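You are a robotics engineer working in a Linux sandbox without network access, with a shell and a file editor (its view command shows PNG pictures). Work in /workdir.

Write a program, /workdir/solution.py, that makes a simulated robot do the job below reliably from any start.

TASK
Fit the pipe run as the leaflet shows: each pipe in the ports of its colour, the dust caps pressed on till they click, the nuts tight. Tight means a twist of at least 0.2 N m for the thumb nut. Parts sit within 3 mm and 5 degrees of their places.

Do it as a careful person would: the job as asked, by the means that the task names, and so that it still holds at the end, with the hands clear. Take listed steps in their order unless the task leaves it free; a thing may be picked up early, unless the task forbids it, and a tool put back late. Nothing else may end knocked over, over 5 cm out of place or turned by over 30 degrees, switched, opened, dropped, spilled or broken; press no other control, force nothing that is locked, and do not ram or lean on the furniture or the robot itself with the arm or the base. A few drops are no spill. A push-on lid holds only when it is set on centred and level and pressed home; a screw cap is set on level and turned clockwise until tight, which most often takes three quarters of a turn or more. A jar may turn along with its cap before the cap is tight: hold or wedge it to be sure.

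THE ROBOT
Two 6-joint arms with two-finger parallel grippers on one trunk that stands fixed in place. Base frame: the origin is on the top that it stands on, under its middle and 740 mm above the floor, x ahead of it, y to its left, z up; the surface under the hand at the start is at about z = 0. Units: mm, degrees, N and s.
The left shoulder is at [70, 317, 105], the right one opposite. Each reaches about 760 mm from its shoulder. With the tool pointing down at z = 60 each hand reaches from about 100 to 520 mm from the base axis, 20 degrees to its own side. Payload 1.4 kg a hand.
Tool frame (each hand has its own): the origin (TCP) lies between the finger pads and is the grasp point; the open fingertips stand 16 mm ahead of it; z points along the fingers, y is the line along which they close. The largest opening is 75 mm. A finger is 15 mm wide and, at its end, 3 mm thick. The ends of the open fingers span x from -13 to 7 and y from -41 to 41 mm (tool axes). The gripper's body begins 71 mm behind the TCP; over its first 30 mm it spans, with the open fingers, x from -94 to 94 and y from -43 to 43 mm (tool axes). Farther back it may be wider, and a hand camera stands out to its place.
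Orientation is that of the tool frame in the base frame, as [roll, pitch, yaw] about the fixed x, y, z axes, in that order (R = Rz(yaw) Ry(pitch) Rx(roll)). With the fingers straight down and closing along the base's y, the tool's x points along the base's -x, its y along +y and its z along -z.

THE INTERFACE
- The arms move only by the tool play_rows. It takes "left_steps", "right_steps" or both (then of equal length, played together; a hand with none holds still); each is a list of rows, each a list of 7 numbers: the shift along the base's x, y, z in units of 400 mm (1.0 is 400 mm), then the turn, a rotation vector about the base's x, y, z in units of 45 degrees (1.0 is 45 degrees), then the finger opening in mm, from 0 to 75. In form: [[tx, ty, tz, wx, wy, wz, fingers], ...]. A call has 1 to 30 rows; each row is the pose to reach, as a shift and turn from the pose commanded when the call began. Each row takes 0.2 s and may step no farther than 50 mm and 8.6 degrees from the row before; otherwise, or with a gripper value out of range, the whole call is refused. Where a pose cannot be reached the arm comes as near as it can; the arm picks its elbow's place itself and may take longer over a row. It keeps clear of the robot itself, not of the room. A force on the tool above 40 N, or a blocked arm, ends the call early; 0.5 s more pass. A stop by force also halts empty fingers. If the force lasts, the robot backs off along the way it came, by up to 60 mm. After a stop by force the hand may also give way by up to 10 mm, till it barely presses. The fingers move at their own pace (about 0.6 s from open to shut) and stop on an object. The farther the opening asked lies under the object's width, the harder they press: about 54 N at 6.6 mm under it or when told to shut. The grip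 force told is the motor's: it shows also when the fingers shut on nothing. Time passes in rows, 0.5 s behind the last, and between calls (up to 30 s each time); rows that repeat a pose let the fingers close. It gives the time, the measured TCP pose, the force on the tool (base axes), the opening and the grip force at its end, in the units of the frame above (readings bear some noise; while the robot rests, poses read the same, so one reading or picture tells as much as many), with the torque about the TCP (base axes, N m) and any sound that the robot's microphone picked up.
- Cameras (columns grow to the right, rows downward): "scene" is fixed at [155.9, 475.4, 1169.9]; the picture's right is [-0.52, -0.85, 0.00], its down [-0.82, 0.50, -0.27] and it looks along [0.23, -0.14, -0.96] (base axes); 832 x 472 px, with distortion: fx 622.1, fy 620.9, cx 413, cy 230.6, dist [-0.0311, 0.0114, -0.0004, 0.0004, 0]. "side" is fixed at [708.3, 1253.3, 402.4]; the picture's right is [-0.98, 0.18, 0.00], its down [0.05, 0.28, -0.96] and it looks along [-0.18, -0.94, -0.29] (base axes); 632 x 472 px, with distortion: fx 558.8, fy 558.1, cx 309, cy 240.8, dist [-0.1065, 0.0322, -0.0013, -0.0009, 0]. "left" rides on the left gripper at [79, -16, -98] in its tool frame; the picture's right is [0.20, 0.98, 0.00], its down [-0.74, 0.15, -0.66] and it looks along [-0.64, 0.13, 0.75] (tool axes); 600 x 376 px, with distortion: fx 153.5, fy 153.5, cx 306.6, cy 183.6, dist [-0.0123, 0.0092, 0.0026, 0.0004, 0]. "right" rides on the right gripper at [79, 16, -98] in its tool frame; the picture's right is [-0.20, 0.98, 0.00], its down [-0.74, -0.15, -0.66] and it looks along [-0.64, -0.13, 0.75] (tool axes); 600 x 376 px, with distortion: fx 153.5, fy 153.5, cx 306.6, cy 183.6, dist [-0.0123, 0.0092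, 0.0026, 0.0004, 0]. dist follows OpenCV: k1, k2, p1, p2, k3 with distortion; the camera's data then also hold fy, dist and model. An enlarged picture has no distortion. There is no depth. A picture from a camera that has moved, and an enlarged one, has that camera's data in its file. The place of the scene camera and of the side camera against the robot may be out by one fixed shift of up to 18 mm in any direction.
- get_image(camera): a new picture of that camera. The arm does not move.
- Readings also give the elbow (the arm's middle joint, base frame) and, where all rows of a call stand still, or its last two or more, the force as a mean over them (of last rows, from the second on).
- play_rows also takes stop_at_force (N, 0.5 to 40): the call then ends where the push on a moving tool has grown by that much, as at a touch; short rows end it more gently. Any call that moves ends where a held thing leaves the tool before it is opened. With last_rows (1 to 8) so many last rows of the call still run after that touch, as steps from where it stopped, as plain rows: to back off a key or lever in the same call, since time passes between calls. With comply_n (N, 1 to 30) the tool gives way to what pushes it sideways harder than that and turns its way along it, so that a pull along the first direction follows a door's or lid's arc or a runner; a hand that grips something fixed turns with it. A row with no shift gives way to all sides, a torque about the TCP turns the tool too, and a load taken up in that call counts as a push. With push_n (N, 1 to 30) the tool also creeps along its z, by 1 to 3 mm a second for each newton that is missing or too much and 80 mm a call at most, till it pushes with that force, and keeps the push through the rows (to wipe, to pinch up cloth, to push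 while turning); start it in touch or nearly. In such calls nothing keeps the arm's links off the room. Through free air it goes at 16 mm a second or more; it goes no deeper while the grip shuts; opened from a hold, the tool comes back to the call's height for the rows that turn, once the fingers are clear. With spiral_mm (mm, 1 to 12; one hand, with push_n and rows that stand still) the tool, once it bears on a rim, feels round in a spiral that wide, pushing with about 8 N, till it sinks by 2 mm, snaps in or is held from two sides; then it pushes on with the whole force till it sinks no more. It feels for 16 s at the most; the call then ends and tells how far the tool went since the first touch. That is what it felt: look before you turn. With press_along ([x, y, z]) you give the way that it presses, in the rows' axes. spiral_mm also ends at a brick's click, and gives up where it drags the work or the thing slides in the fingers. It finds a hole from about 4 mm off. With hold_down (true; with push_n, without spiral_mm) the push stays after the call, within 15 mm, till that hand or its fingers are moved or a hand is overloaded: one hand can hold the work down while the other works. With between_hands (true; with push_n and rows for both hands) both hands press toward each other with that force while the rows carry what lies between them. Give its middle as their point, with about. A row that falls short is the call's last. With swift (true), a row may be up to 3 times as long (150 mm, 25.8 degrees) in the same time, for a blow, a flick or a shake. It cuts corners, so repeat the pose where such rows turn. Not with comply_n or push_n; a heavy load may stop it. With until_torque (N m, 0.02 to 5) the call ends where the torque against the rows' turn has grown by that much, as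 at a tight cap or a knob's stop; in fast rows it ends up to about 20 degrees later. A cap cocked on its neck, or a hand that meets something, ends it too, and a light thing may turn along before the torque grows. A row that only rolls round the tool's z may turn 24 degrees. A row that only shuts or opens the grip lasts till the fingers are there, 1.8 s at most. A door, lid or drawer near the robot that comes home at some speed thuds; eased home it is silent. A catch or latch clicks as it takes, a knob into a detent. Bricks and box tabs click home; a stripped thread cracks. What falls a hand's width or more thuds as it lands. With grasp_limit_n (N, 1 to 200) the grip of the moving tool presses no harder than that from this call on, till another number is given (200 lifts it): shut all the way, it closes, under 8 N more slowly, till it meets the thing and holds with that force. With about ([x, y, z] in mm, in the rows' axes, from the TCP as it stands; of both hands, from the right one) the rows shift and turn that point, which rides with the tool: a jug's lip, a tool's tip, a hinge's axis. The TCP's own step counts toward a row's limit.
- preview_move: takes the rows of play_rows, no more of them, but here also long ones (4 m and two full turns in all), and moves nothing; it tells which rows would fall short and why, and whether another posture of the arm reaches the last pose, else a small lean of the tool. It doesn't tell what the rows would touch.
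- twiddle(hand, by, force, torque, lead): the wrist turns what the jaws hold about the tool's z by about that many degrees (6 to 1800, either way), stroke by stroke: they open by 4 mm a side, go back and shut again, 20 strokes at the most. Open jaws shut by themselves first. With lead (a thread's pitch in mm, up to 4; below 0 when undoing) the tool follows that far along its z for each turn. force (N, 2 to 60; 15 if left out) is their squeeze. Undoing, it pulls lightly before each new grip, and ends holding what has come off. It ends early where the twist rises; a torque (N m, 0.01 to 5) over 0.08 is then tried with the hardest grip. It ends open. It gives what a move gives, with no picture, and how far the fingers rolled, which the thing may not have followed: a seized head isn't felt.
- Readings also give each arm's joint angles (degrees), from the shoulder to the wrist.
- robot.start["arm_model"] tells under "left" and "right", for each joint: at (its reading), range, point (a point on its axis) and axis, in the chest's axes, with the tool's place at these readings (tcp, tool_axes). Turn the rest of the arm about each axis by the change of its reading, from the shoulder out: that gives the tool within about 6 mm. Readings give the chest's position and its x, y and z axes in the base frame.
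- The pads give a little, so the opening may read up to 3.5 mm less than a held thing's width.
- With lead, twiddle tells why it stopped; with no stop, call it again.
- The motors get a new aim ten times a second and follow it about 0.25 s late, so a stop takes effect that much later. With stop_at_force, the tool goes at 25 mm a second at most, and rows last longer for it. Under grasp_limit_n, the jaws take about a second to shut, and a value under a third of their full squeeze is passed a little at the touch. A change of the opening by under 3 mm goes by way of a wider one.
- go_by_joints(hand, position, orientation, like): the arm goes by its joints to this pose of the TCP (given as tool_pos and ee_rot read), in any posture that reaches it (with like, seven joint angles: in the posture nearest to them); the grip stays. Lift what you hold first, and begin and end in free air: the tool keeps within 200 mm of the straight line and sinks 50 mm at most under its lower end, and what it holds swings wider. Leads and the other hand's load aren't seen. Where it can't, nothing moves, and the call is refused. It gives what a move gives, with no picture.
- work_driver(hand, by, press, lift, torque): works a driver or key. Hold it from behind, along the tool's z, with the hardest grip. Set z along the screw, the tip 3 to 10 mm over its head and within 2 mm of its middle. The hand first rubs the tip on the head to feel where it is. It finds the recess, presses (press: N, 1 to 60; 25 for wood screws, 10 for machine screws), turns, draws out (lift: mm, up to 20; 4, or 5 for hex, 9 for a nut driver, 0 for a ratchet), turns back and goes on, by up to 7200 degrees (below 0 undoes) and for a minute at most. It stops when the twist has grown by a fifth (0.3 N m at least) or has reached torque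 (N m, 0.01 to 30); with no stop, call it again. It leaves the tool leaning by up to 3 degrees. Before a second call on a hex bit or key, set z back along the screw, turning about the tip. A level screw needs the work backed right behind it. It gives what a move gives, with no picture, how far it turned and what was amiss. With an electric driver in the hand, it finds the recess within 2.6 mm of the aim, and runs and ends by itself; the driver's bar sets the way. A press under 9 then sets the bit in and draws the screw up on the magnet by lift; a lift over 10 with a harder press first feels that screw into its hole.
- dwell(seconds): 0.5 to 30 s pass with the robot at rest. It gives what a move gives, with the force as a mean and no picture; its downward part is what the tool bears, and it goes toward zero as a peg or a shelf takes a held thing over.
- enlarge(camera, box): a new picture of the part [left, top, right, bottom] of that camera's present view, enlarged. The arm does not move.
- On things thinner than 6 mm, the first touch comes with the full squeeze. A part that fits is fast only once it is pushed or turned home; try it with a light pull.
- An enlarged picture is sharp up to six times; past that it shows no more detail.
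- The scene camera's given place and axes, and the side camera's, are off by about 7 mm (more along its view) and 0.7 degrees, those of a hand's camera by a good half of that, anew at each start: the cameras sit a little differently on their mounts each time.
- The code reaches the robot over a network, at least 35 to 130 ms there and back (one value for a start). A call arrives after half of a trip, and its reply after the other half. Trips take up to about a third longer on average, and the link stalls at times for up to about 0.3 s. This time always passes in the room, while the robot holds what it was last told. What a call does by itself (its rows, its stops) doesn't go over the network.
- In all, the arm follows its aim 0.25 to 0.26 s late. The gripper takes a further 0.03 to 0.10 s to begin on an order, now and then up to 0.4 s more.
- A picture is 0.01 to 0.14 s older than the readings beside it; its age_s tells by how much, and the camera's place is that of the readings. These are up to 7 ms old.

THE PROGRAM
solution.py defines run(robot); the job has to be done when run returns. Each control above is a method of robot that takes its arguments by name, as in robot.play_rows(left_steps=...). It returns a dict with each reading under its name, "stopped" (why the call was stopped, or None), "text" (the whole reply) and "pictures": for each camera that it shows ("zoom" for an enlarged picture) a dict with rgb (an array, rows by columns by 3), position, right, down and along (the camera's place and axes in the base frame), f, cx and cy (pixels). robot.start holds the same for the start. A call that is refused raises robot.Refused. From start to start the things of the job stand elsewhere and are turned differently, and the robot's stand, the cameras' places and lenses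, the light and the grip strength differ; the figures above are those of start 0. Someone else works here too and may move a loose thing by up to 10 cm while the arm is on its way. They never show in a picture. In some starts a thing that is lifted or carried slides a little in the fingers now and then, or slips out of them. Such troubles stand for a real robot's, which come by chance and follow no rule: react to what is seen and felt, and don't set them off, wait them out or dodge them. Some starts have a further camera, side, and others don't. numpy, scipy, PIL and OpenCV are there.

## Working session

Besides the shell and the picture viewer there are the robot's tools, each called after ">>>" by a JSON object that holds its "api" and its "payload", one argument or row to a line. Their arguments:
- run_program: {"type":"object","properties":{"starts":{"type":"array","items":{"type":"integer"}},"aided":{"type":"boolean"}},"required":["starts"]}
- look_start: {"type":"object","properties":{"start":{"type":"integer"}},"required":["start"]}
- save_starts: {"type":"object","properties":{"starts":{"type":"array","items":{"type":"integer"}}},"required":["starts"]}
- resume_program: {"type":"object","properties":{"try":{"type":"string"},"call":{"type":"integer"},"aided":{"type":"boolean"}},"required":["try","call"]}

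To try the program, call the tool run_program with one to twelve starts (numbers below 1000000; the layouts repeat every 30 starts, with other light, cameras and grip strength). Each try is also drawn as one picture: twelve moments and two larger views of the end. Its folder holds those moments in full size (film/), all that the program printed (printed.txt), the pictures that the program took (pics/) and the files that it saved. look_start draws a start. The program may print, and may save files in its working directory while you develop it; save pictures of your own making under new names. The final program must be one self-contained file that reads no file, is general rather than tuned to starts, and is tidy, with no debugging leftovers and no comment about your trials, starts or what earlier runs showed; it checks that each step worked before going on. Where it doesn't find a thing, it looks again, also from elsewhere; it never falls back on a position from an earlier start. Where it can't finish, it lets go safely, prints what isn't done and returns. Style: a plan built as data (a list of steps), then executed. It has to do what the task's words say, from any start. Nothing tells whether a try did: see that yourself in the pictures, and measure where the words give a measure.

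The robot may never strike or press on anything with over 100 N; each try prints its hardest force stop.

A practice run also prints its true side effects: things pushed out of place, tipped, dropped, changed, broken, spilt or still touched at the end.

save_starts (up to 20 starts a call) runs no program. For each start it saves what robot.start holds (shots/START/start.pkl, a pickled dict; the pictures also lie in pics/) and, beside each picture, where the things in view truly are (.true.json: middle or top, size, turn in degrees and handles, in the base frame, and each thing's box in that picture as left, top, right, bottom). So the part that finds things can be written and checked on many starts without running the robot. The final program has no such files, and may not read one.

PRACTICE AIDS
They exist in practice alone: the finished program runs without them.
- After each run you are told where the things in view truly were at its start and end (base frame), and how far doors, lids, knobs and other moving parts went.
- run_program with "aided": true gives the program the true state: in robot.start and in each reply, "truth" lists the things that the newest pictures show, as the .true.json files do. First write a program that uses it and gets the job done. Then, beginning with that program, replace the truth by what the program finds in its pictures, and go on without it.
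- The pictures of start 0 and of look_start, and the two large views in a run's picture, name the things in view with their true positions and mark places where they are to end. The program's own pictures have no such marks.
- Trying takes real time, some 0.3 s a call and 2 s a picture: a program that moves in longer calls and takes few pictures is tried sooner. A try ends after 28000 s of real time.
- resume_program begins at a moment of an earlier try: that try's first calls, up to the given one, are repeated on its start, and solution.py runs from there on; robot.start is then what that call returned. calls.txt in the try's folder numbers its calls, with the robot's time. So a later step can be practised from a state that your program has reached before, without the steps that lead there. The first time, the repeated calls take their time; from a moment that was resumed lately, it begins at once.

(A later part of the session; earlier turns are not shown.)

```bash
cd /workdir && cat src/e_space.py src/f_arm.py
```

```text
# ---------------------------------------------------------------- keeping clear

POLE = [post(-8, 0, 0, 75, 56), Rod((-8, 0, 0), (-110, 0, 800), 34)]


def foot_solids(hand):
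    x, y, _ = arm_foot(hand)
    return [box((x - 38, x + 38), (y - 102, y + 102), (0, 4)), post(x, y, 0, 65, 40), post(x, y, 65, 150, 56)]


class Obstacles:
    """Boxes and cylinders, from a list of (solids, pose)."""

    def __init__(self, scene):
        parts = [(T, *solid.bounds()) for solids, T in scene for solid in solids]
        parts = [(T @ inner, half, is_round) for T, inner, half, is_round in parts if half.min() > 0.6]
        self.frames, self.half, self.round = (np.array(column) for column in zip(*parts))

    def distances(self, points, rows=slice(None)):
        """From each obstacle to each point."""
        frames, half = self.frames[rows], self.half[rows, None, :]
        local = np.abs((points - frames[:, None, :3, 3]) @ frames[:, :3, :3])
        is_round = self.round[rows]
        local[is_round, :, 0] = np.hypot(local[is_round, :, 0], local[is_round, :, 1])
        local -= half
        local[is_round, :, 1] = -99
        return np.sqrt((np.maximum(local, 0) ** 2).sum(-1)) + np.minimum(local.max(-1), 0)

    def gap(self, balls, enough=25.0):
        """The least gap to any of the balls, if under enough."""
        middle = balls[:, :3].mean(0)
        reach = (np.linalg.norm(balls[:, :3] - middle, axis=1) + balls[:, 3]).max()
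        near = np.nonzero(self.distances(middle[None])[:, 0] < reach + enough)[0]
        return min(enough, (self.distances(balls[:, :3], near) - balls[:, 3]).min()) if len(near) else enough


def place_balls(T, balls):
    return np.c_[place(T, balls[:, :3]), balls[:, 3]]


class Space:
    """The room that one arm has while the other rests, with its fingers at some opening and perhaps a load between them."""

    def __init__(self, scene, arm, opening, ignore=None, load=None):
        self.arm = arm
        self.things = [(t.kind.solids, t.where()) for t in scene.things if t is not ignore and t.parent is not arm]
        fixed = [(POLE, np.eye(4))] + [(foot_solids(a.hand), arm_ends(a.hand, a.terms)[0]) for a in scene.arms]
        for other in scene.arms:
            if other is not arm:
                tool = other.where(other.rest)
                balls = np.vstack([other.link_balls(other.rest), place_balls(tool, gripper_balls(other.hand, 0)[-6:])])
                fixed += [([post(x, y, z - r, z + r, r + 8) for x, y, z, r in balls], np.eye(4)),
                          ([box((-100, 18), (-72, 72), (-95, 20))], tool)]
        self.obstacles = Obstacles(self.things + fixed)
        balls = gripper_balls(arm.hand, opening)
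        self.groups = [balls[balls[:, 2] > -20], balls[balls[:, 2] <= -20]] + ([] if load is None else [load])

    def gaps(self, q):
        """The gap to the nearest thing, and that to the bench."""
        T, links = self.arm.where(q), self.arm.link_balls(q)
        groups = [place_balls(T, balls) for balls in self.groups]
        hand = np.vstack(groups)
        own = np.linalg.norm(hand[::3, None, :3] - links[None, :4, :3], axis=-1) - hand[::3, None, 3] - links[:4, 3]
        gap = min([own.min()] + [self.obstacles.gap(balls) for balls in groups + [links[2:]]])
        return gap, (hand[:, 2] - hand[:, 3]).min()

    def gap(self, q):
        """The room for travel, for which a third of the height over the bench counts."""
        return np.multiply(self.gaps(q), (1, 1 / 3)).min() if joint_room(q) > -1 else -99.0

    def open_between(self, a, b, margin):
        steps = self.arm.rows_between(a, b, 22.0, 6.0)[:-1]
        return all(self.gap(q) >= margin for q in steps[len(steps) // 2::-1] + steps[len(steps) // 2 + 1:]) if steps else True

    def gate(self, q):
        """Readings a little above or behind q at which the arm has room all round, or as much as can be had."""
        T, first = self.arm.where(q), self.gap(q)
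        best, most = q, first
        for by in (12, 25, 45, 70):
            for other in self.arm.joints(np.array([raised(T, by), backed(T, by)])):
                if most < 16 and self.gap(other) > most + 2 and self.open_between(q, other, first - 1):
                    best, most = other, self.gap(other)
        return best

    def route(self, start, goal):
        """Joint readings to pass on a short way from start to goal that keeps clear of everything."""
        margin = min(14.0, max(2.0, min(self.gap(start), self.gap(goal)) - 1.5))
        if self.open_between(start, goal, margin):
            return [goal]
        for scatter in (0, 25, 80):
            nodes = [start, goal] + [q for q in self.stopovers(start, goal, scatter) if self.gap(q) >= margin + 4]
            nodes = np.array(nodes)
            lengths = np.linalg.norm((nodes[:, None] - nodes) * (1, 1.3, 1, 0.6, 0.6, 0.3), axis=-1) + 4
            checked = {(0, 1)}
            lengths[0, 1] = lengths[1, 0] = np.inf
            for _ in range(60):
                before = dijkstra(lengths, indices=0, return_predecessors=True)[1]
                if before[1] < 0:
                    break
                way = [1]
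                while way[0] != 0:
                    way.insert(0, before[way[0]])
                for i, j in zip(way, way[1:]):
                    if (i, j) not in checked and not self.open_between(nodes[i], nodes[j], margin):
                        lengths[i, j] = lengths[j, i] = np.inf
                        break
                    checked.add((i, j))
                else:
                    return list(nodes[way[1:]])
        raise Trouble(f"no free way for the {self.arm.hand} arm")

    def stopovers(self, start, goal, scatter):
        """Postures raised above the straight way and drawn in toward the arm's foot, and some at random."""
        hand, found = self.arm.hand, []
        for share in (0.0, 0.5, 1.0):
            q = start + share * (goal - start)
            T, inward = forward(hand, q), -turn((0, 0, q[0]))[:, 0]
            found += [inverse(hand, shifted(T, up * UP + back * inward)) for up in (25, 55, 95, 150) for back in (0, 70, 160)]
            found.append(np.r_[q[0], HOME[1:5], q[5]])
        found = [np.clip(q, JOINT_LOW + 3, JOINT_HIGH - 3) for q in found if np.isfinite(q).all()]
        chance = np.random.default_rng(scatter)
        return found + [found[chance.integers(len(found))] + chance.normal(0, (20, 12, 12, 12, 20, 45)) for _ in range(scatter)]


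# ---------------------------------------------------------------- driving an arm

FRICTION_LAG = np.array([0.54, 0.8, 0.95, 0.78, 0.85, 0.85])
GEAR_PLAY = np.array([0.18, 0.05, 0.02, 0.05, 0.08, 0.05])
JOINT_SPRING = np.radians([80.0, 80.0, 80.0, 25.0, 10.0, 10.0])
HOME = np.array([0.0, -35.0, 110.0, 80.0, 0.0, 0.0])
OPEN = 75.0
FAST, SLOW, CREEP = 36.0, 14.0, 6.0


class Trouble(Exception):
    """A step did not go as planned."""


class Stopped(Trouble):
    """The robot ended a move early."""


class Arm:
    """Moves one arm along paths of joint readings, with commands that lead each joint by its friction's lag."""

    def __init__(self, robot, hand):
        self.robot, self.hand = robot, hand
        self.terms, self.parent, self.gain = ARM_TERMS.copy(), None, np.ones(3)
        self.lens = Picture(robot.start["pictures"][hand])
        self.q = self.aim = self.rest = joints_of(hand, robot.start[hand + "_joint angles"])
        self.grip, self.sounds = OPEN, []
        self.read(robot.start)
        self.last_look = self.where()

    def where(self, q=None):
        """The true pose of the tool, as far as it is known."""
        q = self.q if q is None else q
        before, behind = arm_ends(self.hand, self.terms)
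        return before @ forward(self.hand, q + joint_errors(q, self.terms)) @ behind

    def camera(self, q=None):
        mount = self.terms[MOUNT]
        return self.where(q) @ shifted(camera_mount(self.hand), mount[:3]) @ pose(R=turn(mount[3:]))

    def joints(self, T):
        """The readings at which the tool truly has this pose, or each of a stack of poses."""
        before, behind = arm_ends(self.hand, self.terms)
        q = inverse(self.hand, inv(before) @ T @ inv(behind))
        return q - joint_errors(q - joint_errors(q, self.terms), self.terms)

    def link_balls(self, q):
        """Balls along the upper arm (the first four), the forearm and the wrist."""
        _, shoulder, elbow, knuckle, wrist, _ = place(arm_ends(self.hand, self.terms)[0], chain(self.hand, q)[1])
        balls = [(*(shoulder + share * (elbow - shoulder)), 42) for share in (0.2, 0.4, 0.6, 0.8)]
        balls += [(*(elbow + share * (knuckle - elbow)), 55 if share in (0, 1) else 42) for share in (0, 0.25, 0.5, 0.75, 1)]
        return np.array(balls + [(*wrist, 74)])

    def solids(self, q=None):
        """The arm as a list of (solids, pose), for what it hides."""
        q = self.q if q is None else q
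        _, shoulder, elbow, knuckle, wrist, _ = chain(self.hand, q)[1]
        links = [Rod(shoulder, elbow, 40), Rod(elbow, knuckle, 40), Rod(knuckle, wrist, 36)] + foot_solids(self.hand)
        return [(links, arm_ends(self.hand, self.terms)[0]), (gripper_solids(self.width), self.where(q))]

    def read(self, reply):
        name = self.hand + "_"
        turned = Rotation.from_euler("xyz", reply[name + "ee_rot"], degrees=True).as_matrix()
        motors = joints_of(self.hand, reply[name + "joint angles"])
        again = inverse(self.hand, pose(reply[name + "tool_pos"], turned))
        if np.abs(again - motors).max() < 0.4:
            motors = (motors + again) / 2
        self.q = np.clip(self.q, motors - GEAR_PLAY, motors + GEAR_PLAY)
        self.width, self.squeeze = max(0.0, reply[name + "grip_width"]), reply[name + "grasp_force"]
        self.force = np.array(reply[name + "force"])
        self.sounds += [line for line in reply.get("text", "").splitlines() if line.startswith("heard")]

    def anchor(self):
        """Makes the commanded pose known, by commanding the present one outright."""
        aim = np.clip(self.q, JOINT_LOW + 1, JOINT_HIGH - 1)
        T = forward(self.hand, aim)
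        angles = Rotation.from_matrix(T[:3, :3]).as_euler("xyz", degrees=True)
        self.read(self.robot.go_by_joints(hand=self.hand, position=list(T[:3, 3]), orientation=list(angles)))
        self.aim = aim

    def play(self, aims, **options):
        aims = [np.clip(aim, JOINT_LOW, JOINT_HIGH) for aim in aims]
        aims = [q for a, b in zip([self.aim] + aims, aims) for q in self.rows_between(a, b, 46.0, 8.0)]
        for first in range(0, len(aims), 30):
            origin, rows = forward(self.hand, self.aim), []
            for aim in aims[first:first + 30]:
                T = forward(self.hand, aim)
                rows.append([*(T[:3, 3] - origin[:3, 3]) / 400, *turn_of(T[:3, :3] @ origin[:3, :3].T) / 45, self.grip])
            reply = self.robot.play_rows(**{self.hand + "_steps": rows}, **options)
            self.aim = aim
            self.read(reply)
            dbg_play(self, reply)  #dbg
            if reply["stopped"]:
                self.anchor()
                dbg("STOPPED", reply["stopped"], self.force, self.width)  #dbg
                raise Stopped(f"the {self.hand} arm was stopped: {reply['stopped']}")

    def rows_between(self, a, b, stride, swing):
        """Even steps from a to b, none of which shifts the tool by more than stride or turns it by more than swing."""
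        rates = np.array([jacobian(self.hand, q) @ (b - a) for q in (a, (a + b) / 2, b)])
        shift, turned = (np.linalg.norm(part, axis=1).max() for part in (rates[:, :3], rates[:, 3:]))
        count = int(max(1, np.ceil(max(shift / stride, turned / swing, np.abs(b - a).max() / swing))))
        return [a + (b - a) * (k + 1) / count for k in range(count)]

    def follow(self, path, stride=FAST, **options):
        """Goes through the joint readings of path, by at most stride mm a row."""
        aims, last, lead = [], self.q, self.aim - self.q
        for point in path:
            moving = np.abs(point - last) > 0.12
            lead = np.where(moving, FRICTION_LAG * np.sign(point - last), lead)
            point = np.where(moving, point, last)
            aims += [q + lead for q in self.rows_between(last, point, stride, min(6.5, stride / 3))]
            aims += aims[-1:] * (stride > 20)
            self.q, last = np.where(np.abs(point - last) > 1, point - lead, self.q), point
        self.play(aims + aims[-1:], **options)
        if stride > 20 and np.abs(self.q - last).max() > 4:
            self.anchor()
            raise Trouble(f"the {self.hand} arm fell short")

    def glide(self, *poses, stride=SLOW):
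        """Takes the tool along straight lines through these poses."""
        stops = []
        for start, end in zip((self.where(),) + poses, poses):
            way = nudge_of(inv(start) @ end)
            count = int(np.linalg.norm(way[:3]) / 18) + 1
            stops += [start @ nudge(way * (k + 1) / count) for k in range(count)]
        path = self.joints(np.array(stops))
        if joint_room(path).min() < -3:
            raise Trouble(f"the {self.hand} arm cannot go straight on")
        self.follow(list(path), stride)

    def trim(self, change):
        """Turns the joints by these small angles, and eases the pull on those that are to stay."""
        lag, way = self.aim - self.q, np.sign(change)
        lead = np.where(way * lag > 0.5 * FRICTION_LAG, lag, 0.7 * FRICTION_LAG * way)
        aim = self.q + np.where(np.abs(change) > 0.04, change + lead, np.clip(lag, -0.6 * FRICTION_LAG, 0.6 * FRICTION_LAG))
        self.play([(self.aim + 2 * aim) / 3, aim, aim])

    def lead_for(self, push=0.0, twist=0.0):
        """How far each joint's aim must lead for the tool to push down (N) and to twist clockwise (N m) that hard."""
        rates = jacobian(self.hand, self.q)
        return -(np.degrees(rates[2]) / 1000 * push + rates[5] * twist) / JOINT_SPRING

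    def bear(self, push=0.0, twist=0.0):
        """Pushes and twists from where the tool is, on top of what the joints' friction takes."""
        lead = self.lead_for(push, twist)
        aim = self.q + lead + 0.8 * FRICTION_LAG * np.clip(lead / 0.4, -1, 1)
        self.play([(2 * self.aim + aim) / 3, (self.aim + 2 * aim) / 3, aim, aim])

    def push(self):
        """About how hard the tool pushes down, by how far the shoulder trails its aim."""
        return (self.aim[1] - self.q[1] - FRICTION_LAG[1]) / self.lead_for(1.0)[1]

    def set_grip(self, opening, **options):
        self.grip = float(np.clip(opening, 0, OPEN))
        self.play([self.aim] * 3, **options)

    def picture(self, window=(0, 0, 600, 376)):
        picture = Picture(self.robot.enlarge(camera=self.hand, box=[int(v) for v in window])["pictures"]["zoom"])
        dbg_picture(picture)  #dbg
        return picture

    def window(self, points, margin=6.0):
        """The part of the camera's view that holds those of these points that it can see."""
        uv = self.lens.pixels(place(inv(self.camera()), points))
        uv = uv[self.lens.inside(uv, -10)]
        if not len(uv):
            raise Trouble(f"the {self.hand} camera cannot see the place")
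        low, high, size = uv.min(0) - margin, uv.max(0) + margin, self.lens.size
        extent = size * np.clip(((high - low) / size).max(), 1 / 6, 1)
        corner = np.clip((low + high - extent) / 2, 0, size - extent)
        return np.r_[corner, corner + extent].round()
```

```bash
cd /workdir && cat src/g_see.py src/h_plan.py
```

```text
# ---------------------------------------------------------------- looking

SCAN_POSTURES = np.array([(-25, 85, 85, 45, -100), (-25, 85, 85, -45, 100)], float)
QUARTERS = [(0, 0, 300, 188), (300, 0, 600, 188), (0, 188, 300, 376), (300, 188, 600, 376)]
FINGER_WINDOW = (210, 120, 410, 246)


def resting_spread(kind, shift, yaw):
    """How a thing that stands on the bench may lie about its upright pose. A pipe may stand on the tray or astride the plate."""
    if kind.stand:
        return spread_of(shift, shift, 8, 2.5, 4, yaw)
    return spread_of(shift, shift, 0.3, 0.1, 0.1, 0.01 if kind.round else yaw)


class Lookout:
    """Moves the arms about and looks at things with the hand cameras."""

    def __init__(self, robot):
        self.arms = [Arm(robot, hand) for hand in SIDE]
        self.scene = Scene(self.arms)
        self.fixture, self.tray, self.leaflet = (Thing(kind, np.eye(4)) for kind in (FIXTURE, TRAY, LEAFLET))
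        self.parts = []

    def held_by(self, arm):
        return next((thing for thing in self.scene.things if thing.parent is arm), None)

    def travel(self, arm, q):
        """Takes the arm to these readings by a free way, once the other arm is at rest."""
        for other in self.arms:
            if other is not arm and np.abs(other.q - other.rest).max() > 3:
                self.travel(other, other.rest)
        held = self.held_by(arm)
        load = None if held is None else place_balls(held.pose, held.kind.balls)
        space = Space(self.scene, arm, arm.width, load=load)
        out, into = space.gate(arm.q), space.gate(q)
        way = space.route(out, into)
        if out is not arm.q:
            arm.follow([out], SLOW)
        arm.follow(way)
        if into is not q:
            arm.follow([q], SLOW)

    def share_of(self, arm, picture, points, colour, but=None):
        """How far the picture shows this colour at those of the points that nothing hides, and how many of them these are."""
        camera = arm.camera()
        uv, rays = picture.pixels(place(inv(camera), points)), points - camera[:3, 3]
        depth = cast(self.scene.in_view(arm, but), camera[:3, 3], unit(rays))[0]
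        seen = picture.inside(uv) & (depth > np.linalg.norm(rays, axis=1) - 3)
        like = likeness(sample(picture.rgb, uv[None])[0] * arm.gain, colour)
        return (like * seen).sum() / max(1, seen.sum()), seen.mean()

    def shows(self, arm, picture, thing, T):
        """Whether the thing's colour fills its outline at this pose, and ends there."""
        kind = thing.kind
        if kind.colour is None:
            return True
        within, around = (self.share_of(arm, picture, kind.lifted(T, p), kind.colour, thing) for p in (kind.inner, kind.outer))
        dbg("shows", kind.name, within, around)  #dbg
        return within[1] > 0.3 and within[0] - around[0] > 0.3

    def snap(self, arm, thing, points=None):
        """A close picture of the thing, or of these points, wide enough for what is uncertain."""
        self.scene.drift(arm)
        H = self.scene.sensitivity(arm, thing)
        slack = 2 + 2 * np.sqrt(np.trace((H @ self.scene.cover @ H.T)[:3, :3]) / 3)
        return arm.picture(arm.window(thing.kind.around(thing.where(), slack) if points is None else points))

    def correct(self, arm, thing, pictures, least=0.4, coloured=False):
        """Corrects what is known by how the pictures show the thing, and tells whether they do."""
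        fit = self.scene.measure(arm, thing, pictures)
        seen = fit.support >= least and fit.count >= 8 and (not coloured or self.shows(arm, pictures[0], thing, fit.pose))
        dbg_fit("correct", self, arm, thing, pictures, fit, seen)  #dbg
        if seen:
            self.scene.accept(arm, thing, fit)
        return seen

    def check_camera(self, arm):
        """Finds how the camera sits on its mount, from the fingers' outline."""
        for opening in (OPEN, 20.0):
            arm.set_grip(opening)
            fingers = Thing(Kind("fingers", gripper_solids(arm.width)), np.eye(4), arm)
            if not self.correct(arm, fingers, [arm.picture(FINGER_WINDOW)], 0.3):
                raise Trouble(f"the {arm.hand} camera does not show the fingers")

    def wide_view(self, arm, windows):
        self.scene.drift(arm)
        pictures = [arm.picture(window) for window in windows]
        gains = [gain for gain in (picture.white_gain() for picture in pictures) if gain is not None]
        if gains:
            arm.gain = np.median(gains, 0)
        return pictures

    def sightings(self, arm, pictures, kind, count):
        """Poses at which a thing of this kind seems to stand, leaving out what is known to be something else."""
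        beneath = (FIXTURE, TRAY, ROOM) if kind.stand else (ROOM,)
        known = [(t.kind.solids, t.where()) for t in self.scene.things if t.kind not in beneath and (t.kind is not kind or t.parent)]
        masks = [p.uncovered(arm.camera(), known + self.scene.robot_solids(arm)) for p in pictures]
        return match_pattern(pictures, masks, arm.camera(), arm.gain, kind, count)

    def identify(self, arm, thing, T):
        """Looks closely at a pose where the thing seems to stand, and notes it there if it does."""
        kind = thing.kind
        picture = arm.picture(arm.window(kind.around(T, 14)))
        others = [(t.kind.solids, t.where()) for t in self.scene.things if t.kind is not ROOM] + self.scene.robot_solids(arm)
        spread = resting_spread(kind, 4, 2.5) + spread_of(0, 0, 1, 0.3, 0.3, 0) * (60 if kind is FIXTURE else 6)
        if kind is FIXTURE:
            fits = [fit_body([picture], arm.camera(), kind.solids, T @ half, spread, others) for half in kind.turns]
            colours = [self.port_colours(arm, picture, fit.pose) for fit in fits]
            fit, seen = fits[np.argmax(colours)], max(colours) > 0.1 + 2 * min(colours)
        else:
            fit = fit_body([picture], arm.camera(), kind.solids, T, spread, others)
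            seen = self.shows(arm, picture, thing, fit.pose)
        seen = seen and fit.support > 0.4 and fit.count > 10
        dbg_fit("identify", self, arm, thing, [picture], fit, seen, T)  #dbg
        if seen:
            upright = flat_pose(*fit.pose[:2, 3], kind.stand, yaw_of(fit.pose))
            self.scene.put(thing, upright, None, resting_spread(kind, 40, 10))
            self.scene.accept(arm, thing, self.scene.measure(arm, thing, [picture], start=fit.pose))
        return seen

    def port_colours(self, arm, picture, T):
        """How well the rings around the ports have their colours with the plate at this pose."""
        shares = []
        for colour, (x, y) in PORTS.items():
            points = np.vstack([np.c_[ring(9.4) + (end * x, y), np.full(12, PORT_TOP + 0.3)] for end in (-1, 1)])
            shares.append(self.share_of(arm, picture, place(T, points), RGB[colour])[0])
        dbg("ports", np.array(shares))  #dbg
        return np.mean(shares)

    def find_fixture(self):
        """Looks all round with the arms drawn in, since the walls are not known until the base plate is."""
        starts = [arm.q[0] for arm in self.arms]
        for swing in (0, -45, 45, -90, 90):
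            for arm, start in zip(self.arms, starts):
                for posture in SCAN_POSTURES:
                    arm.follow([np.r_[np.clip(start + swing * SIDE[arm.hand], -120, 120), posture]])
                    arm.rest = arm.q
                    pictures = self.wide_view(arm, [(0, 0, 600, 376)])
                    if any(self.identify(arm, self.fixture, T) for T in self.sightings(arm, pictures, FIXTURE, 2)):
                        return
        raise Trouble("the base plate was not found")

    def get_bearings(self):
        for arm in self.arms:
            arm.anchor()
            arm.follow([np.r_[arm.q[0], HOME[1:]]])
            arm.rest = arm.q
            self.check_camera(arm)
        self.find_fixture()
        leaning = carry_over(inv(pose(R=LEAFLET_PLACE[:3, :3])))
        self.scene.put(Thing(ROOM, np.eye(4)), np.eye(4), self.fixture, np.zeros((6, 6)))
        self.scene.put(self.tray, TRAY_PLACE, self.fixture, spread_of(5, 5, 0.3, 0.1, 0.1, 1))
        self.scene.put(self.leaflet, LEAFLET_PLACE, self.fixture, leaning @ spread_of(28, 16, 1, 0.7, 0.1, 4) @ leaning.T)
        for arm in self.arms:
            space = Space(self.scene, arm, OPEN)
            rests = [np.r_[outward * SIDE[arm.hand], HOME[1:]] for outward in (90, 60, 120, 30, 0)]
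            rest = max(rests, key=space.gap)
            arm.follow(space.route(arm.q, rest))
            arm.rest = rest

    def viewpoints(self, points):
        """Free scanning postures of both arms, each with how well it shows each of the points and in which quarter."""
        tall = [(t.kind.solids, t.where()) for t in (self.leaflet,)]
        found = []
        for arm in self.arms:
            space = Space(self.scene, arm, arm.width)
            for q in (np.r_[base, posture] for base in range(-100, 101, 25) for posture in SCAN_POSTURES):
                if space.gap(q) > 20:
                    camera = arm.camera(q)
                    uv, rays = arm.lens.pixels(place(inv(camera), points)), points - camera[:3, 3]
                    free = arm.lens.uncovered(camera, tall + self.scene.robot_solids(arm, q))
                    free = sample(cv2.erode(free, np.ones((13, 13)), borderValue=0), uv[None])[0]
                    quality = free * np.clip((-unit(rays)[:, 2] - 0.55) / 0.3, 0, 1)
                    found.append((arm, q, quality, (uv[:, 0] > 300) + 2 * (uv[:, 1] > 188)))
        return found

    def on_bench(self, T):
        x, y, _ = place(inv(self.fixture.where()), T[:3, 3])
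        return np.abs(BENCH_AREA - (x, y)).sum(1).min() < 30

    def spot(self, arm, pictures):
        """Finds those of the missing parts that these pictures show."""
        for kind in dict.fromkeys(part.kind for part in sorted(self.missing(), key=lambda part: -part.kind.high[0])):
            alike = [part for part in self.parts if part.kind is kind]
            poses = [T for T in self.sightings(arm, pictures, kind, len(alike) + 2) if self.on_bench(T)]
            known = [part.where()[:2, 3] for part in alike if part in self.scene.things]
            pairs = sorted((np.linalg.norm(T[:2, 3] - at), i, j) for i, T in enumerate(poses) for j, at in enumerate(known))
            matched = {}
            for distance, i, j in pairs:
                if distance < 40 and i not in matched and j not in matched.values():
                    matched[i] = j
            for i, T in enumerate(poses):
                wanted = [part for part in alike if part not in self.scene.things]
                if wanted and i not in matched:
                    self.identify(arm, wanted[0], T)

    def missing(self):
        return [part for part in self.parts if part not in self.scene.things]

    def survey(self, near=None, views=16):
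        """Looks over the bench from one viewpoint after another, first around near, until no part is missing."""
        points = place(self.fixture.where(), np.c_[BENCH_AREA, np.full(len(BENCH_AREA), 10.0)])
        centre, reach = (self.fixture.where()[:2, 3], 500) if near is None else (near[:2], 90)
        need = 0.002 + np.exp(-0.5 * (np.linalg.norm(points[:, :2] - centre, axis=1) / reach) ** 2)
        options = self.viewpoints(points)
        for _ in range(min(views, len(options))):
            if not self.missing():
                break
            gains = [need @ quality / (250 + np.abs(q - arm.q).max()) for arm, q, quality, _ in options]
            arm, q, quality, quarter = options.pop(int(np.argmax(gains)))
            self.travel(arm, q)
            self.check_furniture(arm)
            worth = np.bincount(quarter, need * quality, 4)
            self.spot(arm, self.wide_view(arm, [window for window, w in zip(QUARTERS, worth) if w >= 0.06 * worth.max()]))
            need *= 1 - 0.85 * quality

    def check_furniture(self, arm):
        """Takes a bearing on the base plate, and on the tray and the leaflet the first time that they show well."""
        free = arm.lens.uncovered(arm.camera(), self.scene.robot_solids(arm))
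        for thing in (self.fixture, self.tray, self.leaflet):
            uv = arm.lens.pixels(place(inv(arm.camera()), thing.kind.around(thing.where(), 0)))
            if not thing.fitted and sample(free, uv[None]).mean() > 0.6:
                thing.fitted = self.correct(arm, thing, [self.snap(arm, thing)]) and thing is not self.fixture


# ---------------------------------------------------------------- choosing how to take a thing and where to put it

SIDE_ROOM, LET_GO = 7.0, 4.5
LOOK_FROM, LIFT, HOVER = 50.0, 28.0, 14.0
LONGEST_STROKE = 198.0


class Holds:
    """Every way in which one arm could hold a thing at one pose: a cost for each turn of the thing and each grip.

    The hand must be able to go up by rise, to draw back by back and to turn the thing by rolls.
    Whether there is room for that is checked only on demand."""

    def __init__(self, space, kind, T, rise=LIFT, back=LOOK_FROM, usable=True, rolls=()):
        self.space, self.poses = space, T @ kind.turns
        self.tools = self.poses[:, None] @ kind.grips
        stages = [self.tools, backed(self.tools, back / 2), backed(self.tools, back), raised(self.tools, rise / 2),
                  raised(self.tools, rise)] + [self.poses[:, None] @ flat_pose(0, 0, 0, roll) @ kind.grips for roll in rolls]
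        self.joints = space.arm.joints(np.array(stages))
        room = joint_room(self.joints).min(0)
        steady = np.abs(self.joints - self.joints[0]).max((0, -1)) < 90
        reach = np.linalg.norm(self.tools[..., :2, 3] - arm_foot(space.arm.hand)[:2], axis=-1)
        cost = np.maximum(0, 12 - room) / 4 + (reach / 400) ** 2 + np.abs(self.joints[0, ..., 5]) / 200
        self.cost = np.where((room > 1.5) & steady & usable, cost, np.inf)
        self.checked = np.zeros(self.cost.shape, bool)

    def check(self, grip):
        """Adds the cost of a tight fit to the best turn for this grip, and tells whether that had been done before."""
        at = self.cost[:, grip].argmin(), grip
        if self.checked[at]:
            return True
        self.checked[at], least = True, np.inf
        for q in self.joints[(slice(None),) + at]:
            gap, above_bench = self.space.gaps(q)
            least = min(least, gap, 3 * above_bench)
            if least < 0.5:
                break
        self.cost[at] += np.inf if least < 0.5 else 0.7 * max(0.0, 7 - least)
        return False


class Carry:
    """One arm takes a thing from where it lies and brings it to a pose."""

    def __init__(self, thing, start, end, limit=np.inf):
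        self.thing, self.arm, self.cost, kind = thing, start.space.arm, np.inf, thing.kind
        for _ in range(600):
            total = kind.grip_costs + start.cost.min(0) + end.cost.min(0)
            best = total.argmin()
            if total[best] >= limit:
                return
            if start.check(best) and end.check(best):
                self.cost, self.grip = total[best], kind.grips[best]
                self.turn, self.goal = kind.turns[start.cost[:, best].argmin()], end.poses[end.cost[:, best].argmin()]
                return


class Planner:
    """Finds the best way to bring one thing to its seat: straight there, or by way of a free spot on the bench."""

    def __init__(self, scene, fixture, thing, seat):
        self.scene, self.fixture, self.thing, self.kind = scene, fixture, thing, thing.kind
        self.open = [Space(scene, arm, thing.kind.width + 2 * SIDE_ROOM, thing) for arm in scene.arms]
        narrow = [Space(scene, arm, thing.kind.width + 2 * LET_GO, thing) for arm in scene.arms]
        self.starts = [Holds(space, self.kind, thing.where()) for space in self.open]
        goal = fixture.where() @ seat.pose
        self.ends = [Holds(space, self.kind, goal, seat.rise + HOVER, LIFT, self.kind.square, seat.rolls) for space in narrow]
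        self.direct = self.cheapest(self.starts, self.ends)

    def cheapest(self, starts, ends, limit=np.inf):
        return min((Carry(self.thing, start, end, limit) for start, end in zip(starts, ends)), key=lambda carry: carry.cost)

    def free_spots(self, count):
        """Some upright poses on the bench with room all round."""
        chance, found = np.random.default_rng(count), []
        points = place(self.fixture.where(), np.c_[BENCH_AREA, np.zeros(len(BENCH_AREA))])
        reach = np.min([np.linalg.norm(points - arm_foot(arm.hand), axis=1) for arm in self.scene.arms], 0)
        points = points[(reach > 170) & (reach < 470) & (BENCH_AREA[:, 1] > -270)]
        for x, y, _ in points[chance.integers(len(points), size=8 * count)]:
            T = flat_pose(x, y, self.kind.stand, chance.uniform(0, 180))
            if len(found) < count and self.open[0].obstacles.gap(place_balls(T, self.kind.balls)) > 18:
                found.append(T)
        return found

    def relay(self):
        """The first of two carries by way of a free spot, or None where that is no better than going straight."""
        first, limit = None, self.direct.cost - 7
        for count in (60, 240):
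            if limit < 4 or (count > 60 and np.isfinite(limit)):
                break
            for T in self.free_spots(count):
                between = [Holds(space, self.kind, T) for space in self.open]
                onward = self.cheapest(between, self.ends, limit - 1)
                there = self.cheapest(self.starts, between, limit - onward.cost) if onward.cost < limit else onward
                if there.cost + onward.cost < limit:
                    first, limit = there, there.cost + onward.cost
        return first


def best_carry(scene, fixture, things, seat):
    """The carry to do now with one of these things, and whether it ends at the seat."""
    for planner in sorted((Planner(scene, fixture, thing, seat) for thing in things), key=lambda p: p.direct.cost):
        relay = planner.relay()
        dbg("plan", planner.kind.name, "direct", planner.direct.arm.hand, planner.direct.cost, "relay", relay and (relay.arm.hand, relay.cost))  #dbg
        if relay or np.isfinite(planner.direct.cost):
            return relay or planner.direct, relay is None
    raise Trouble(f"no way found to bring the {things[0].kind.name} to its place")


def best_stroke(space, nut, centre):
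    """The grip and the falling yaws of the longest stroke, leaning little, with which the arm can turn the nut at this pose."""
    yaws, best, most = np.arange(360.0, -360.0, -6.0), None, 0.0
    for grip_pose, cost in sorted(zip(nut.kind.grips, nut.kind.grip_costs), key=lambda each: each[1]):
        if most > LONGEST_STROKE / (1 + cost / 3):
            break
        joints = space.arm.joints(centre @ np.array([flat_pose(0, 0, 0, yaw) for yaw in yaws[:60]]) @ grip_pose)
        free = np.tile([joint_room(q) > 2.5 and space.gaps(q)[0] > 3 for q in joints], 2)
        first = 0
        for k in range(1, len(yaws)):
            if not (free[k] and free[k - 1]) or np.abs(joints[k % 60] - joints[(k - 1) % 60]).max() > 20:
                first = k
            worth = min(yaws[first] - yaws[k], LONGEST_STROKE) / (1 + cost / 3)
            if worth > most:
                best, most = (grip_pose, yaws[first:k + 1]), worth
    if best is None:
        raise Trouble("no room to turn the thumb nut")
    return best


class Seat:
    """Where a part ends up on the base plate, from how far above that it is guided, and what turns it needs room for."""

    def __init__(self, part, x, y, z, yaw, top, rolls=()):
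        self.kind, self.pose, self.rolls = KINDS[part], flat_pose(x, y, z, yaw), rolls
        self.rise = top - place(self.pose, self.kind.tips)[0, 2]


BLOCK_SEAT = {"black": PEDESTAL_TOP, "brown": PEDESTAL_TOP + 18, "cream": PEDESTAL_TOP + 42}
NUT_SEAT = BLOCK_SEAT["cream"] + BLOCK_HEIGHT["cream"]
CORNERS = [(-1, 1), (1, 1), (-1, -1), (1, -1)]


def cap_seats():
    return [Seat("cap", sx * NIPPLE[0], sy * NIPPLE[1], PORT_TOP, 0, NIPPLE_TOP) for sx, sy in CORNERS]


def block_seats(colour):
    return [Seat(colour, x, 0, BLOCK_SEAT[colour], 90, STUD_TOP) for x in (-STUD[0], STUD[0])]


def pipe_seats(*colours):
    return [Seat(c, 0, PORTS[c][1], PORT_FLOOR + pipe_height(c), 0, PORT_TOP) for c in colours]


def nut_seats():
    return [Seat("nut", sx * STUD[0], sy * STUD[1], NUT_SEAT, 0, STUD_TOP, (-30, -60)) for sx, sy in CORNERS]
```

```bash
cd /workdir && cat src/i_skills.py src/z_run.py src/y_dbg.py build.py
```

```text
# ---------------------------------------------------------------- handling the parts

PADS = np.array([(0.0, -6.0, 9.0), (0.0, 6.0, 9.0)])
JOINT_COARSENESS = np.array([30, 0.3, 4, 0.3, 0.3, 0.1])
SEARCH = np.vstack([np.zeros((2, 2)), ring(1.5, 4), ring(2.6, 6)])


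class Lost(Trouble):
    """A thing is not where it was believed to be."""


def close_in(arm, errors, weight):
    """One small move that lessens errors(q), rows of x, y and z in mm, made with the joints that are best at it."""
    now = errors(arm.q)
    rates = np.stack([(errors(arm.q + 0.1 * joint) - now) / 0.1 for joint in np.eye(6)], -1)
    A, b = (rates * np.array(weight)[:, None]).reshape(-1, 6), -(now * weight).ravel()
    arm.trim(np.linalg.solve(A.T @ A + np.diag(JOINT_COARSENESS ** 2), A.T @ b))


class Handling:
    """One carry as it is done: the arm takes the thing, and sets it down or guides it onto its seat."""

    def __init__(self, lookout, carry):
        self.lookout, self.scene, self.fixture = lookout, lookout.scene, lookout.fixture
        self.carry, self.arm, self.thing, self.kind = carry, carry.arm, carry.thing, carry.thing.kind
        self.goal = inv(self.fixture.where()) @ carry.goal

    def grasp_pose(self):
        return self.thing.where() @ self.carry.turn @ self.carry.grip

    def pick_up(self):
        arm, thing, kind = self.arm, self.thing, self.kind
        arm.set_grip(kind.width + 2 * SIDE_ROOM)
        self.lookout.travel(arm, arm.joints(backed(self.grasp_pose(), LOOK_FROM)))
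        for _ in range(3):
            self.scene.loosen(thing, resting_spread(kind, 3, 1.5) * (1, 1, 0.1, 0.3, 0.1, 1))
            if not self.lookout.correct(arm, thing, [self.lookout.snap(arm, thing)], coloured=True):
                raise Lost(f"the {kind.name} is not where it was")
            if np.linalg.norm(backed(self.grasp_pose(), LOOK_FROM)[:3, 3] - arm.where()[:3, 3]) < 6:
                break
            arm.glide(backed(self.grasp_pose(), LOOK_FROM))
        self.grasp(self.grasp_pose(), self.carry.grip)
        arm.glide(raised(arm.where(), LIFT), stride=CREEP)

    def reach(self, tool):
        """Brings the open fingers to this pose, from behind it."""
        arm = self.arm
        behind = np.linalg.norm(tool[:3, 3] - arm.where()[:3, 3])
        arm.glide(backed(tool, 0.6 * behind), tool, stride=10)
        for _ in range(5):
            miss = (place(arm.where(), PADS) - place(tool, PADS)).mean(0)
            dbg("grasp miss", miss, "push", arm.push())  #dbg
            if abs(miss[2]) < 1.2 and np.linalg.norm(miss) < 2.5 or arm.push() > 6:
                break
            close_in(arm, lambda q: place(arm.where(q), PADS) - place(tool, PADS), (0.7, 0.7, 0.7))
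        if np.linalg.norm(miss) > 5:
            raise Lost(f"something is in the way of the fingers at the {self.kind.name}")

    def grasp(self, tool, grip_pose):
        arm, kind = self.arm, self.kind
        self.reach(tool)
        off = nudge_of(inv(arm.where()) @ tool) * (1, 0, 1, kind.stand > 0, 1, 0)
        arm.set_grip(0)
        dbg("closed", arm.width, arm.squeeze, "off", off)  #dbg
        if not self.holding():
            raise Lost(f"the fingers missed the {kind.name}")
        held = nudge(off) @ inv(grip_pose)
        self.scene.put(self.thing, held, arm, np.zeros((6, 6)))
        self.scene.loosen(self.thing, self.play_in_grip(1.0, 1.2) + spread_of(0, 0, 0, 2.5 * (kind.stand > 0), 0, 0))

    def holding(self):
        return abs(self.arm.width - self.kind.width + 1) < 3.5

    def play_in_grip(self, shift, swing):
        """The spread of a thing that may have slid this far between the pads, and swung about the closing line."""
        to_thing = carry_over(inv(self.thing.pose) @ pose(PADS.mean(0)))
        return to_thing @ spread_of(shift, 0.3, 0.8 * shift, 0.5, swing, 0.5) @ to_thing.T

    def check_hold(self):
        """Looks at how the thing sits in the fingers, and tells whether it has slid."""
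        arm, thing = self.arm, self.thing
        if not self.holding():
            raise Lost(f"the {self.kind.name} slipped out")
        pictures, before = [self.lookout.snap(arm, thing, thing.kind.around(thing.where(), 8))], thing.where()
        loose = self.play_in_grip(4, 5)
        fit = fit_body(pictures, arm.camera(), self.kind.solids, before, loose, self.scene.in_view(arm, thing))
        moves = place(fit.pose, self.kind.tips) - place(before, self.kind.tips)
        across = np.linalg.norm(np.cross(moves, unit(place(before, self.kind.tips) - arm.camera()[:3, 3])), axis=1).max()
        slid = fit.support > 0.3 and across > 1.5
        dbg("hold", "across", across, "sup", fit.support, nudge_of(inv(before) @ fit.pose), "SLID" * int(slid))  #dbg
        if slid:
            self.scene.put(thing, inv(arm.where()) @ fit.pose, arm, self.play_in_grip(2, 2))
        self.lookout.correct(arm, thing, pictures, 0.25)
        return slid

    def misses(self, q=None):
        """How far each tip of the held thing lies from where it is to end, in the goal's axes."""
        return place(inv(self.fixture.where() @ self.goal) @ self.arm.where(q) @ self.thing.pose, self.kind.tips) - self.kind.tips

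    def height(self):
        return self.misses()[:, 2].max()

    def tool_at(self, height, yaw=0.0):
        return self.fixture.where() @ self.goal @ flat_pose(0, 0, height, yaw) @ inv(self.thing.pose)

    def take_aim(self):
        """Looks at the held thing and at its seat."""
        arm, at = self.arm, self.fixture.where() @ self.goal
        slid = self.check_hold()
        points = np.vstack([self.kind.around(at, 45), self.kind.around(self.thing.where(), 5)])
        if not self.lookout.correct(arm, self.fixture, [self.lookout.snap(arm, self.fixture, points)], 0.3):
            raise Trouble("the base plate does not show where it should")
        return slid

    def step_to(self, height, aside=(0.0, 0.0)):
        close_in(self.arm, lambda q: self.misses(q) - (*aside, height), (1.0, 1.0, 0.5))
        dbg("step", height, "miss", self.misses().ravel(), "lag", self.arm.aim - self.arm.q, "F", self.arm.force, "push", self.arm.push())  #dbg

    def enter(self, rise, depth):
        """Sets the tips over their holes or pins and lowers them in by depth. Where they land on a rim, it tries beside that."""
        arm = self.arm
        self.check_hold()
        self.lookout.travel(arm, arm.joints(self.tool_at(rise + HOVER)))
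        for height in (HOVER, 5):
            if self.take_aim() or height == HOVER:
                arm.glide(self.tool_at(rise + 6), stride=CREEP)
        for aside in SEARCH:
            for _ in range(5):
                if np.abs(self.misses()[:, :2] - aside).max() < 0.4 and self.height() < rise + 4:
                    break
                self.step_to(min(rise + 2.5, self.misses()[:, 2].mean()), aside)
            for _ in range(12):
                self.step_to(self.misses()[:, 2].mean() - 2, aside)
                if self.height() < rise - depth:
                    return
                if arm.push() > 4.5:
                    break
            dbg("ON RIM", aside, self.misses().ravel())  #dbg
            self.take_aim()
            if depth < 0:
                return
            arm.glide(self.tool_at(rise + 5), stride=CREEP)
            self.take_aim()
        raise Trouble(f"the {self.kind.name} does not go on")

    def lower(self):
        """Slides the thing down its guides to just above its seat."""
        stalls = 0
        while self.height() > 6:
            before = self.height()
            self.arm.glide(self.tool_at(max(2.0, before - 20)), stride=CREEP)
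            dbg("lower", self.misses().ravel(), "push", self.arm.push())  #dbg
            stalls += self.height() > before - 2
            if stalls > 3:
                raise Trouble(f"the {self.kind.name} jams")

    def press(self, forces, click=False):
        """Presses the thing home, harder each time, until it clicks or, with no click to wait for, until it is down."""
        self.arm.sounds.clear()
        for force in forces:
            self.arm.bear(force)
            dbg("press", force, self.misses().ravel(), "F", self.arm.force, "push", self.arm.push(), self.arm.sounds)  #dbg
            if any("snap" in sound or "click" in sound for sound in self.arm.sounds) if click else self.height() < 1.2:
                return True
        return False

    def let_go(self):
        self.scene.put(self.thing, self.goal, self.fixture, spread_of(0.4, 0.4, 0.7, 0.3, 0.3, 0.3))
        self.arm.bear(0)
        self.arm.set_grip(self.kind.width + 2 * LET_GO)

    def gap_to_seat(self, above=0.0):
        """Draws back, and sees how far the thing stands above its seat. It is expected about this far above."""
        arm, thing = self.arm, self.thing
        arm.glide(backed(arm.where(), LIFT))
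        self.scene.put(thing, raised(self.goal, above), self.fixture, spread_of(0.4, 0.4, 3, 1, 1, 0.3))
        self.lookout.correct(arm, self.fixture, [self.lookout.snap(arm, self.fixture, self.kind.around(thing.where(), 45))], 0.3)
        if not self.lookout.correct(arm, thing, [self.lookout.snap(arm, thing)], 0.35):
            raise Lost(f"the {self.kind.name} is not on its seat")
        gaps = place(inv(self.goal) @ thing.pose, self.kind.tips)[:, 2] - self.kind.tips[:, 2]
        dbg("SEATED", self.kind.name, gaps)  #dbg
        return gaps.max()

    def push_on(self, seat, click=False):
        self.enter(seat.rise, 4)
        for _ in range(3):
            self.lower()
            home = self.press((4, 8, 12, 18, 26) if click else (3, 6, 10), click)
            held = self.thing.pose
            self.let_go()
            if self.gap_to_seat() < 2 and (home or not click):
                return
            self.grasp(self.thing.where() @ inv(held), inv(held))
        raise Trouble(f"the {self.kind.name} does not go home")

    def turn_nut(self, path):
        """Turns the held nut along these tool poses, and tells whether it came tight."""
        arm = self.arm
        try:
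            arm.follow(list(arm.joints(np.array(path))), 24.0 - 4.1, until_torque=0.35)
        except Stopped as stop:
            if "torque" not in str(stop) and "twist" not in str(stop):
                raise
            return True
        return False

    def screw_on(self, seat):
        arm, nut = self.arm, self.thing
        self.enter(seat.rise, -1.5)
        for force in (3, 4):
            arm.bear(force)
            dbg("nut rests", self.misses().ravel(), arm.push(), arm.sounds)  #dbg
        for yaw in (-20, -40, -60):
            arm.follow([arm.joints(self.tool_at(self.height() - 2, yaw))], SLOW)
            dbg("nut turned", yaw, self.misses().ravel(), arm.push(), arm.aim - arm.q, arm.sounds)  #dbg
            self.lookout.snap(arm, nut)
        before = self.height()
        arm.bear(-5)
        dbg("nut pulled", self.height() - before, arm.force)  #dbg
        arm.bear(0)
        dbg_snap(self.lookout, "nut held")  #dbg
        raise KeyError

    def set_down(self):
        arm, thing, kind = self.arm, self.thing, self.kind
        self.check_hold()
        self.lookout.travel(arm, arm.joints(self.tool_at(LIFT)))
        self.check_hold()
        arm.glide(self.tool_at(LIFT - 10), self.tool_at(2), stride=CREEP)
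        for _ in range(10):
            self.step_to(self.misses()[:, 2].mean() - 2)
            if arm.push() > 2:
                break
        T = thing.where()
        dbg("set down", self.misses().ravel())  #dbg
        self.scene.put(thing, flat_pose(*T[:2, 3], kind.stand, yaw_of(T)), None, resting_spread(kind, 2, 1))
        arm.bear(0)
        arm.set_grip(kind.width + 2 * SIDE_ROOM)
        arm.glide(backed(arm.where(), LOOK_FROM))


class Fitter(Lookout):
    """Fits the parts one after another, and picks up again after what goes wrong."""

    def fill(self, seat, skill):
        """Brings a part to this seat and makes it fast there."""
        for _ in range(6):
            handling = None
            try:
                loose = [part for part in self.parts if part.kind is seat.kind and part.parent is None and part in self.scene.things]
                if not loose:
                    self.survey()
                    continue
                carry, final = best_carry(self.scene, self.fixture, loose, seat)
                dbg("carry", carry.arm.hand, turn_of(carry.grip[:3, :3] @ TOOL_DOWN), carry.grip[:3, 3], "from", carry.thing.where()[:3, 3].round(), "to", carry.goal[:3, 3].round())  #dbg
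                handling = Handling(self, carry)
                handling.pick_up()
                if final:
                    return skill(handling, seat)
                handling.set_down()
            except Trouble as trouble:
                dbg("TROUBLE", type(trouble).__name__, trouble)  #dbg
                if handling is None:
                    raise
                self.recover(handling)
        raise Trouble(f"the {seat.kind.name} could not be fitted")

    def recover(self, handling):
        arm, thing = handling.arm, handling.thing
        last = thing.where()[:3, 3]
        if thing.parent is arm and handling.holding():
            raise Trouble("still holding")
        self.scene.drop(thing)
        thing.parent = None
        arm.set_grip(thing.kind.width + 2 * LET_GO)
        arm.glide(raised(arm.where(), LIFT))
        self.wide_view(arm, [(0, 0, 600, 376)])
        arm.robot.get_image(camera="scene")  #dbg
        self.survey(last, 5)
        if self.missing():
            raise Trouble("not found again")


# ---------------------------------------------------------------- the job

def press_on(handling, seat):
    handling.push_on(seat, click=True)


PLAN = [
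    ("press the dust caps on", cap_seats(), press_on),
    ("lay the black blocks", block_seats("black"), Handling.push_on),
    ("plug in the short pipes", pipe_seats("yellow", "blue", "red"), Handling.push_on),
    ("lay the brown blocks", block_seats("brown"), Handling.push_on),
    ("plug in the long pipes", pipe_seats("purple", "green"), Handling.push_on),
    ("lay the cream blocks", block_seats("cream"), Handling.push_on),
    ("tighten the thumb nuts", nut_seats(), Handling.screw_on),
]


def run(robot):
    robot = Counted(robot)  #dbg
    todo = [(seat, skill) for _, seats, skill in PLAN for seat in seats]
    try:
        if RESUME:
            job = dbg_load(RESUME, robot)
        else:
            job = Fitter(robot)
            job.parts, job.done = [Thing(seat.kind, np.eye(4)) for seat, _ in todo], 0
            job.get_bearings()
            job.survey()
        for seat, skill in todo[job.done:]:
            dbg_snap(job, f"{job.done} {seat.kind.name}")
            job.fill(seat, skill)
            job.done += 1
    except Exception:
        print(traceback.format_exc()[-300:])
    print(job.done, DBG['t'], DBG['pics'], time.time() - DBG['wall'])
    dbg_save()


# ---------------------------------------------------------------- development only
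import pickle, time, base64, zlib, traceback
np.set_printoptions(precision=2, suppress=True, linewidth=220)
DBG = dict(calls=0, pics=0, t=0.0, notes=[], lines=[], plays=[], snaps={}, wall=time.time())


class Counted:
    def __init__(self, robot):
        self._robot, self.start, self.Refused = robot, robot.start, robot.Refused

    def __getattr__(self, name):
        def call(**k):
            DBG["calls"] += 1
            r = getattr(self._robot, name)(**k)
            DBG["t"] = r.get("t", DBG["t"])
            return r
        return call


def dbg(*a):
    def f(x):
        if isinstance(x, (float, np.floating)): return f"{x:.2f}"
        if isinstance(x, tuple): return "(" + " ".join(map(f, x)) + ")"
        return str(x)
    DBG["lines"].append(f"[{DBG['calls']} {DBG['t']:.0f}s] " + " ".join(map(f, a)))


def dbg_play(arm, reply):
    DBG["plays"].append(dict(call=DBG["calls"], h=arm.hand, t=reply["t"], aim=arm.aim.copy(), q=arm.q.copy(), force=arm.force, moment=reply.get(arm.hand + "_moment"), width=arm.width,
                             squeeze=arm.squeeze, text=reply["text"], T=arm.where()))


def dbg_picture(picture):
    DBG["pics"] += 1
    picture.index, picture.call = DBG["pics"], DBG["calls"]


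def dbg_fit(tag, job, arm, thing, pictures, fit, seen, guess=None):
    guess = thing.where() if guess is None else guess
    dbg(tag, arm.hand[0], thing.kind.name, "pic", [p.call for p in pictures], "ok" if seen else "NO", "sup", fit.support, "n", int(fit.count), "moved", nudge_of(inv(guess) @ fit.pose).round(1),
        "at", fit.pose[:3, 3].round())
    DBG["notes"].append(dict(tag=tag, call=DBG["calls"], h=arm.hand, kind=thing.kind.name, pics=[p.call for p in pictures], camera=arm.camera(), guess=guess, pose=fit.pose, seen=seen,
                             support=fit.support, count=fit.count, width=arm.width, tool=arm.where(), q=arm.q.copy(), gain=arm.gain, spread=getattr(fit, "spread", None),
                             others=[(t.kind.name, t.where()) for t in job.scene.things if t is not thing]))


def all_kinds():
    return {k.name: k for k in list(KINDS.values()) + [FIXTURE, TRAY, LEAFLET, ROOM]}


class Saver(pickle.Pickler):
    def persistent_id(self, o):
        if isinstance(o, Kind): return "K" + o.name
        if isinstance(o, Counted): return "R"
        if isinstance(o, Picture): return "P" + zlib.compress(pickle.dumps({k: v for k, v in vars(o).items() if k not in ("rgb", "features", "slopes")})).hex()
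        if isinstance(o, type) and o.__name__ in globals() and globals()[o.__name__] is o and hasattr(o, "__dict__") and o.__module__ == Kind.__module__: return "C" + o.__name__


def dbg_snap(job, label):
    import io
    b = io.BytesIO(); Saver(b, 2).dump(job)
    DBG["snaps"][DBG["calls"]] = (label, zlib.compress(b.getvalue()))
    dbg("SNAP", label)
    dbg_save()


def dbg_load(data, robot):
    import io

    class Loader(pickle.Unpickler):
        def persistent_load(self, k):
            if k[0] == "K": return all_kinds()[k[1:]]
            if k[0] == "C": return globals()[k[1:]]
            if k[0] == "P":
                p = Picture.__new__(Picture); vars(p).update(pickle.loads(zlib.decompress(bytes.fromhex(k[1:])))); p.rgb = np.zeros((376, 600, 3), np.uint8); return p
            return robot
    return Loader(io.BytesIO(zlib.decompress(data))).load()


def dbg_save():
    open("log.txt", "w").write("\n".join(DBG["lines"]) + "\n")
    pickle.dump({k: DBG[k] for k in ("notes", "plays", "snaps")}, open("log.pkl", "wb"))
import sys,glob,pickle,base64
# python3 build.py [tail.py|final] [rundir call]: library + tail -> solution.py ; with rundir+call embeds that snapshot as RESUME
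a=sys.argv[1:];final=a[:1]==['final']
files=sorted(glob.glob('/workdir/src/[a-%s]_*.py'%('x' if final else 'y')))
src=''.join(open(f).read() for f in files)
if not final:
    if len(a)>2:
        S=pickle.load(open(f'/workdir/runs/{a[1]}/log.pkl','rb'))['snaps'][int(a[2])];print(S[0])
        src+=f"\nRESUME = base64.b64decode({base64.b64encode(S[1])!r})\nDBG['calls'] = {int(a[2])}\n"
    else: src+="\nRESUME = None\n"
src+=open(a[0] if a and not final else '/workdir/src/z_run.py').read()
if final: src=''.join(l for l in src.splitlines(True) if '#dbg' not in l)
open('/workdir/solution.py','w').write(src);compile(src,'solution.py','exec');print(len(src.splitlines()),'lines')
```

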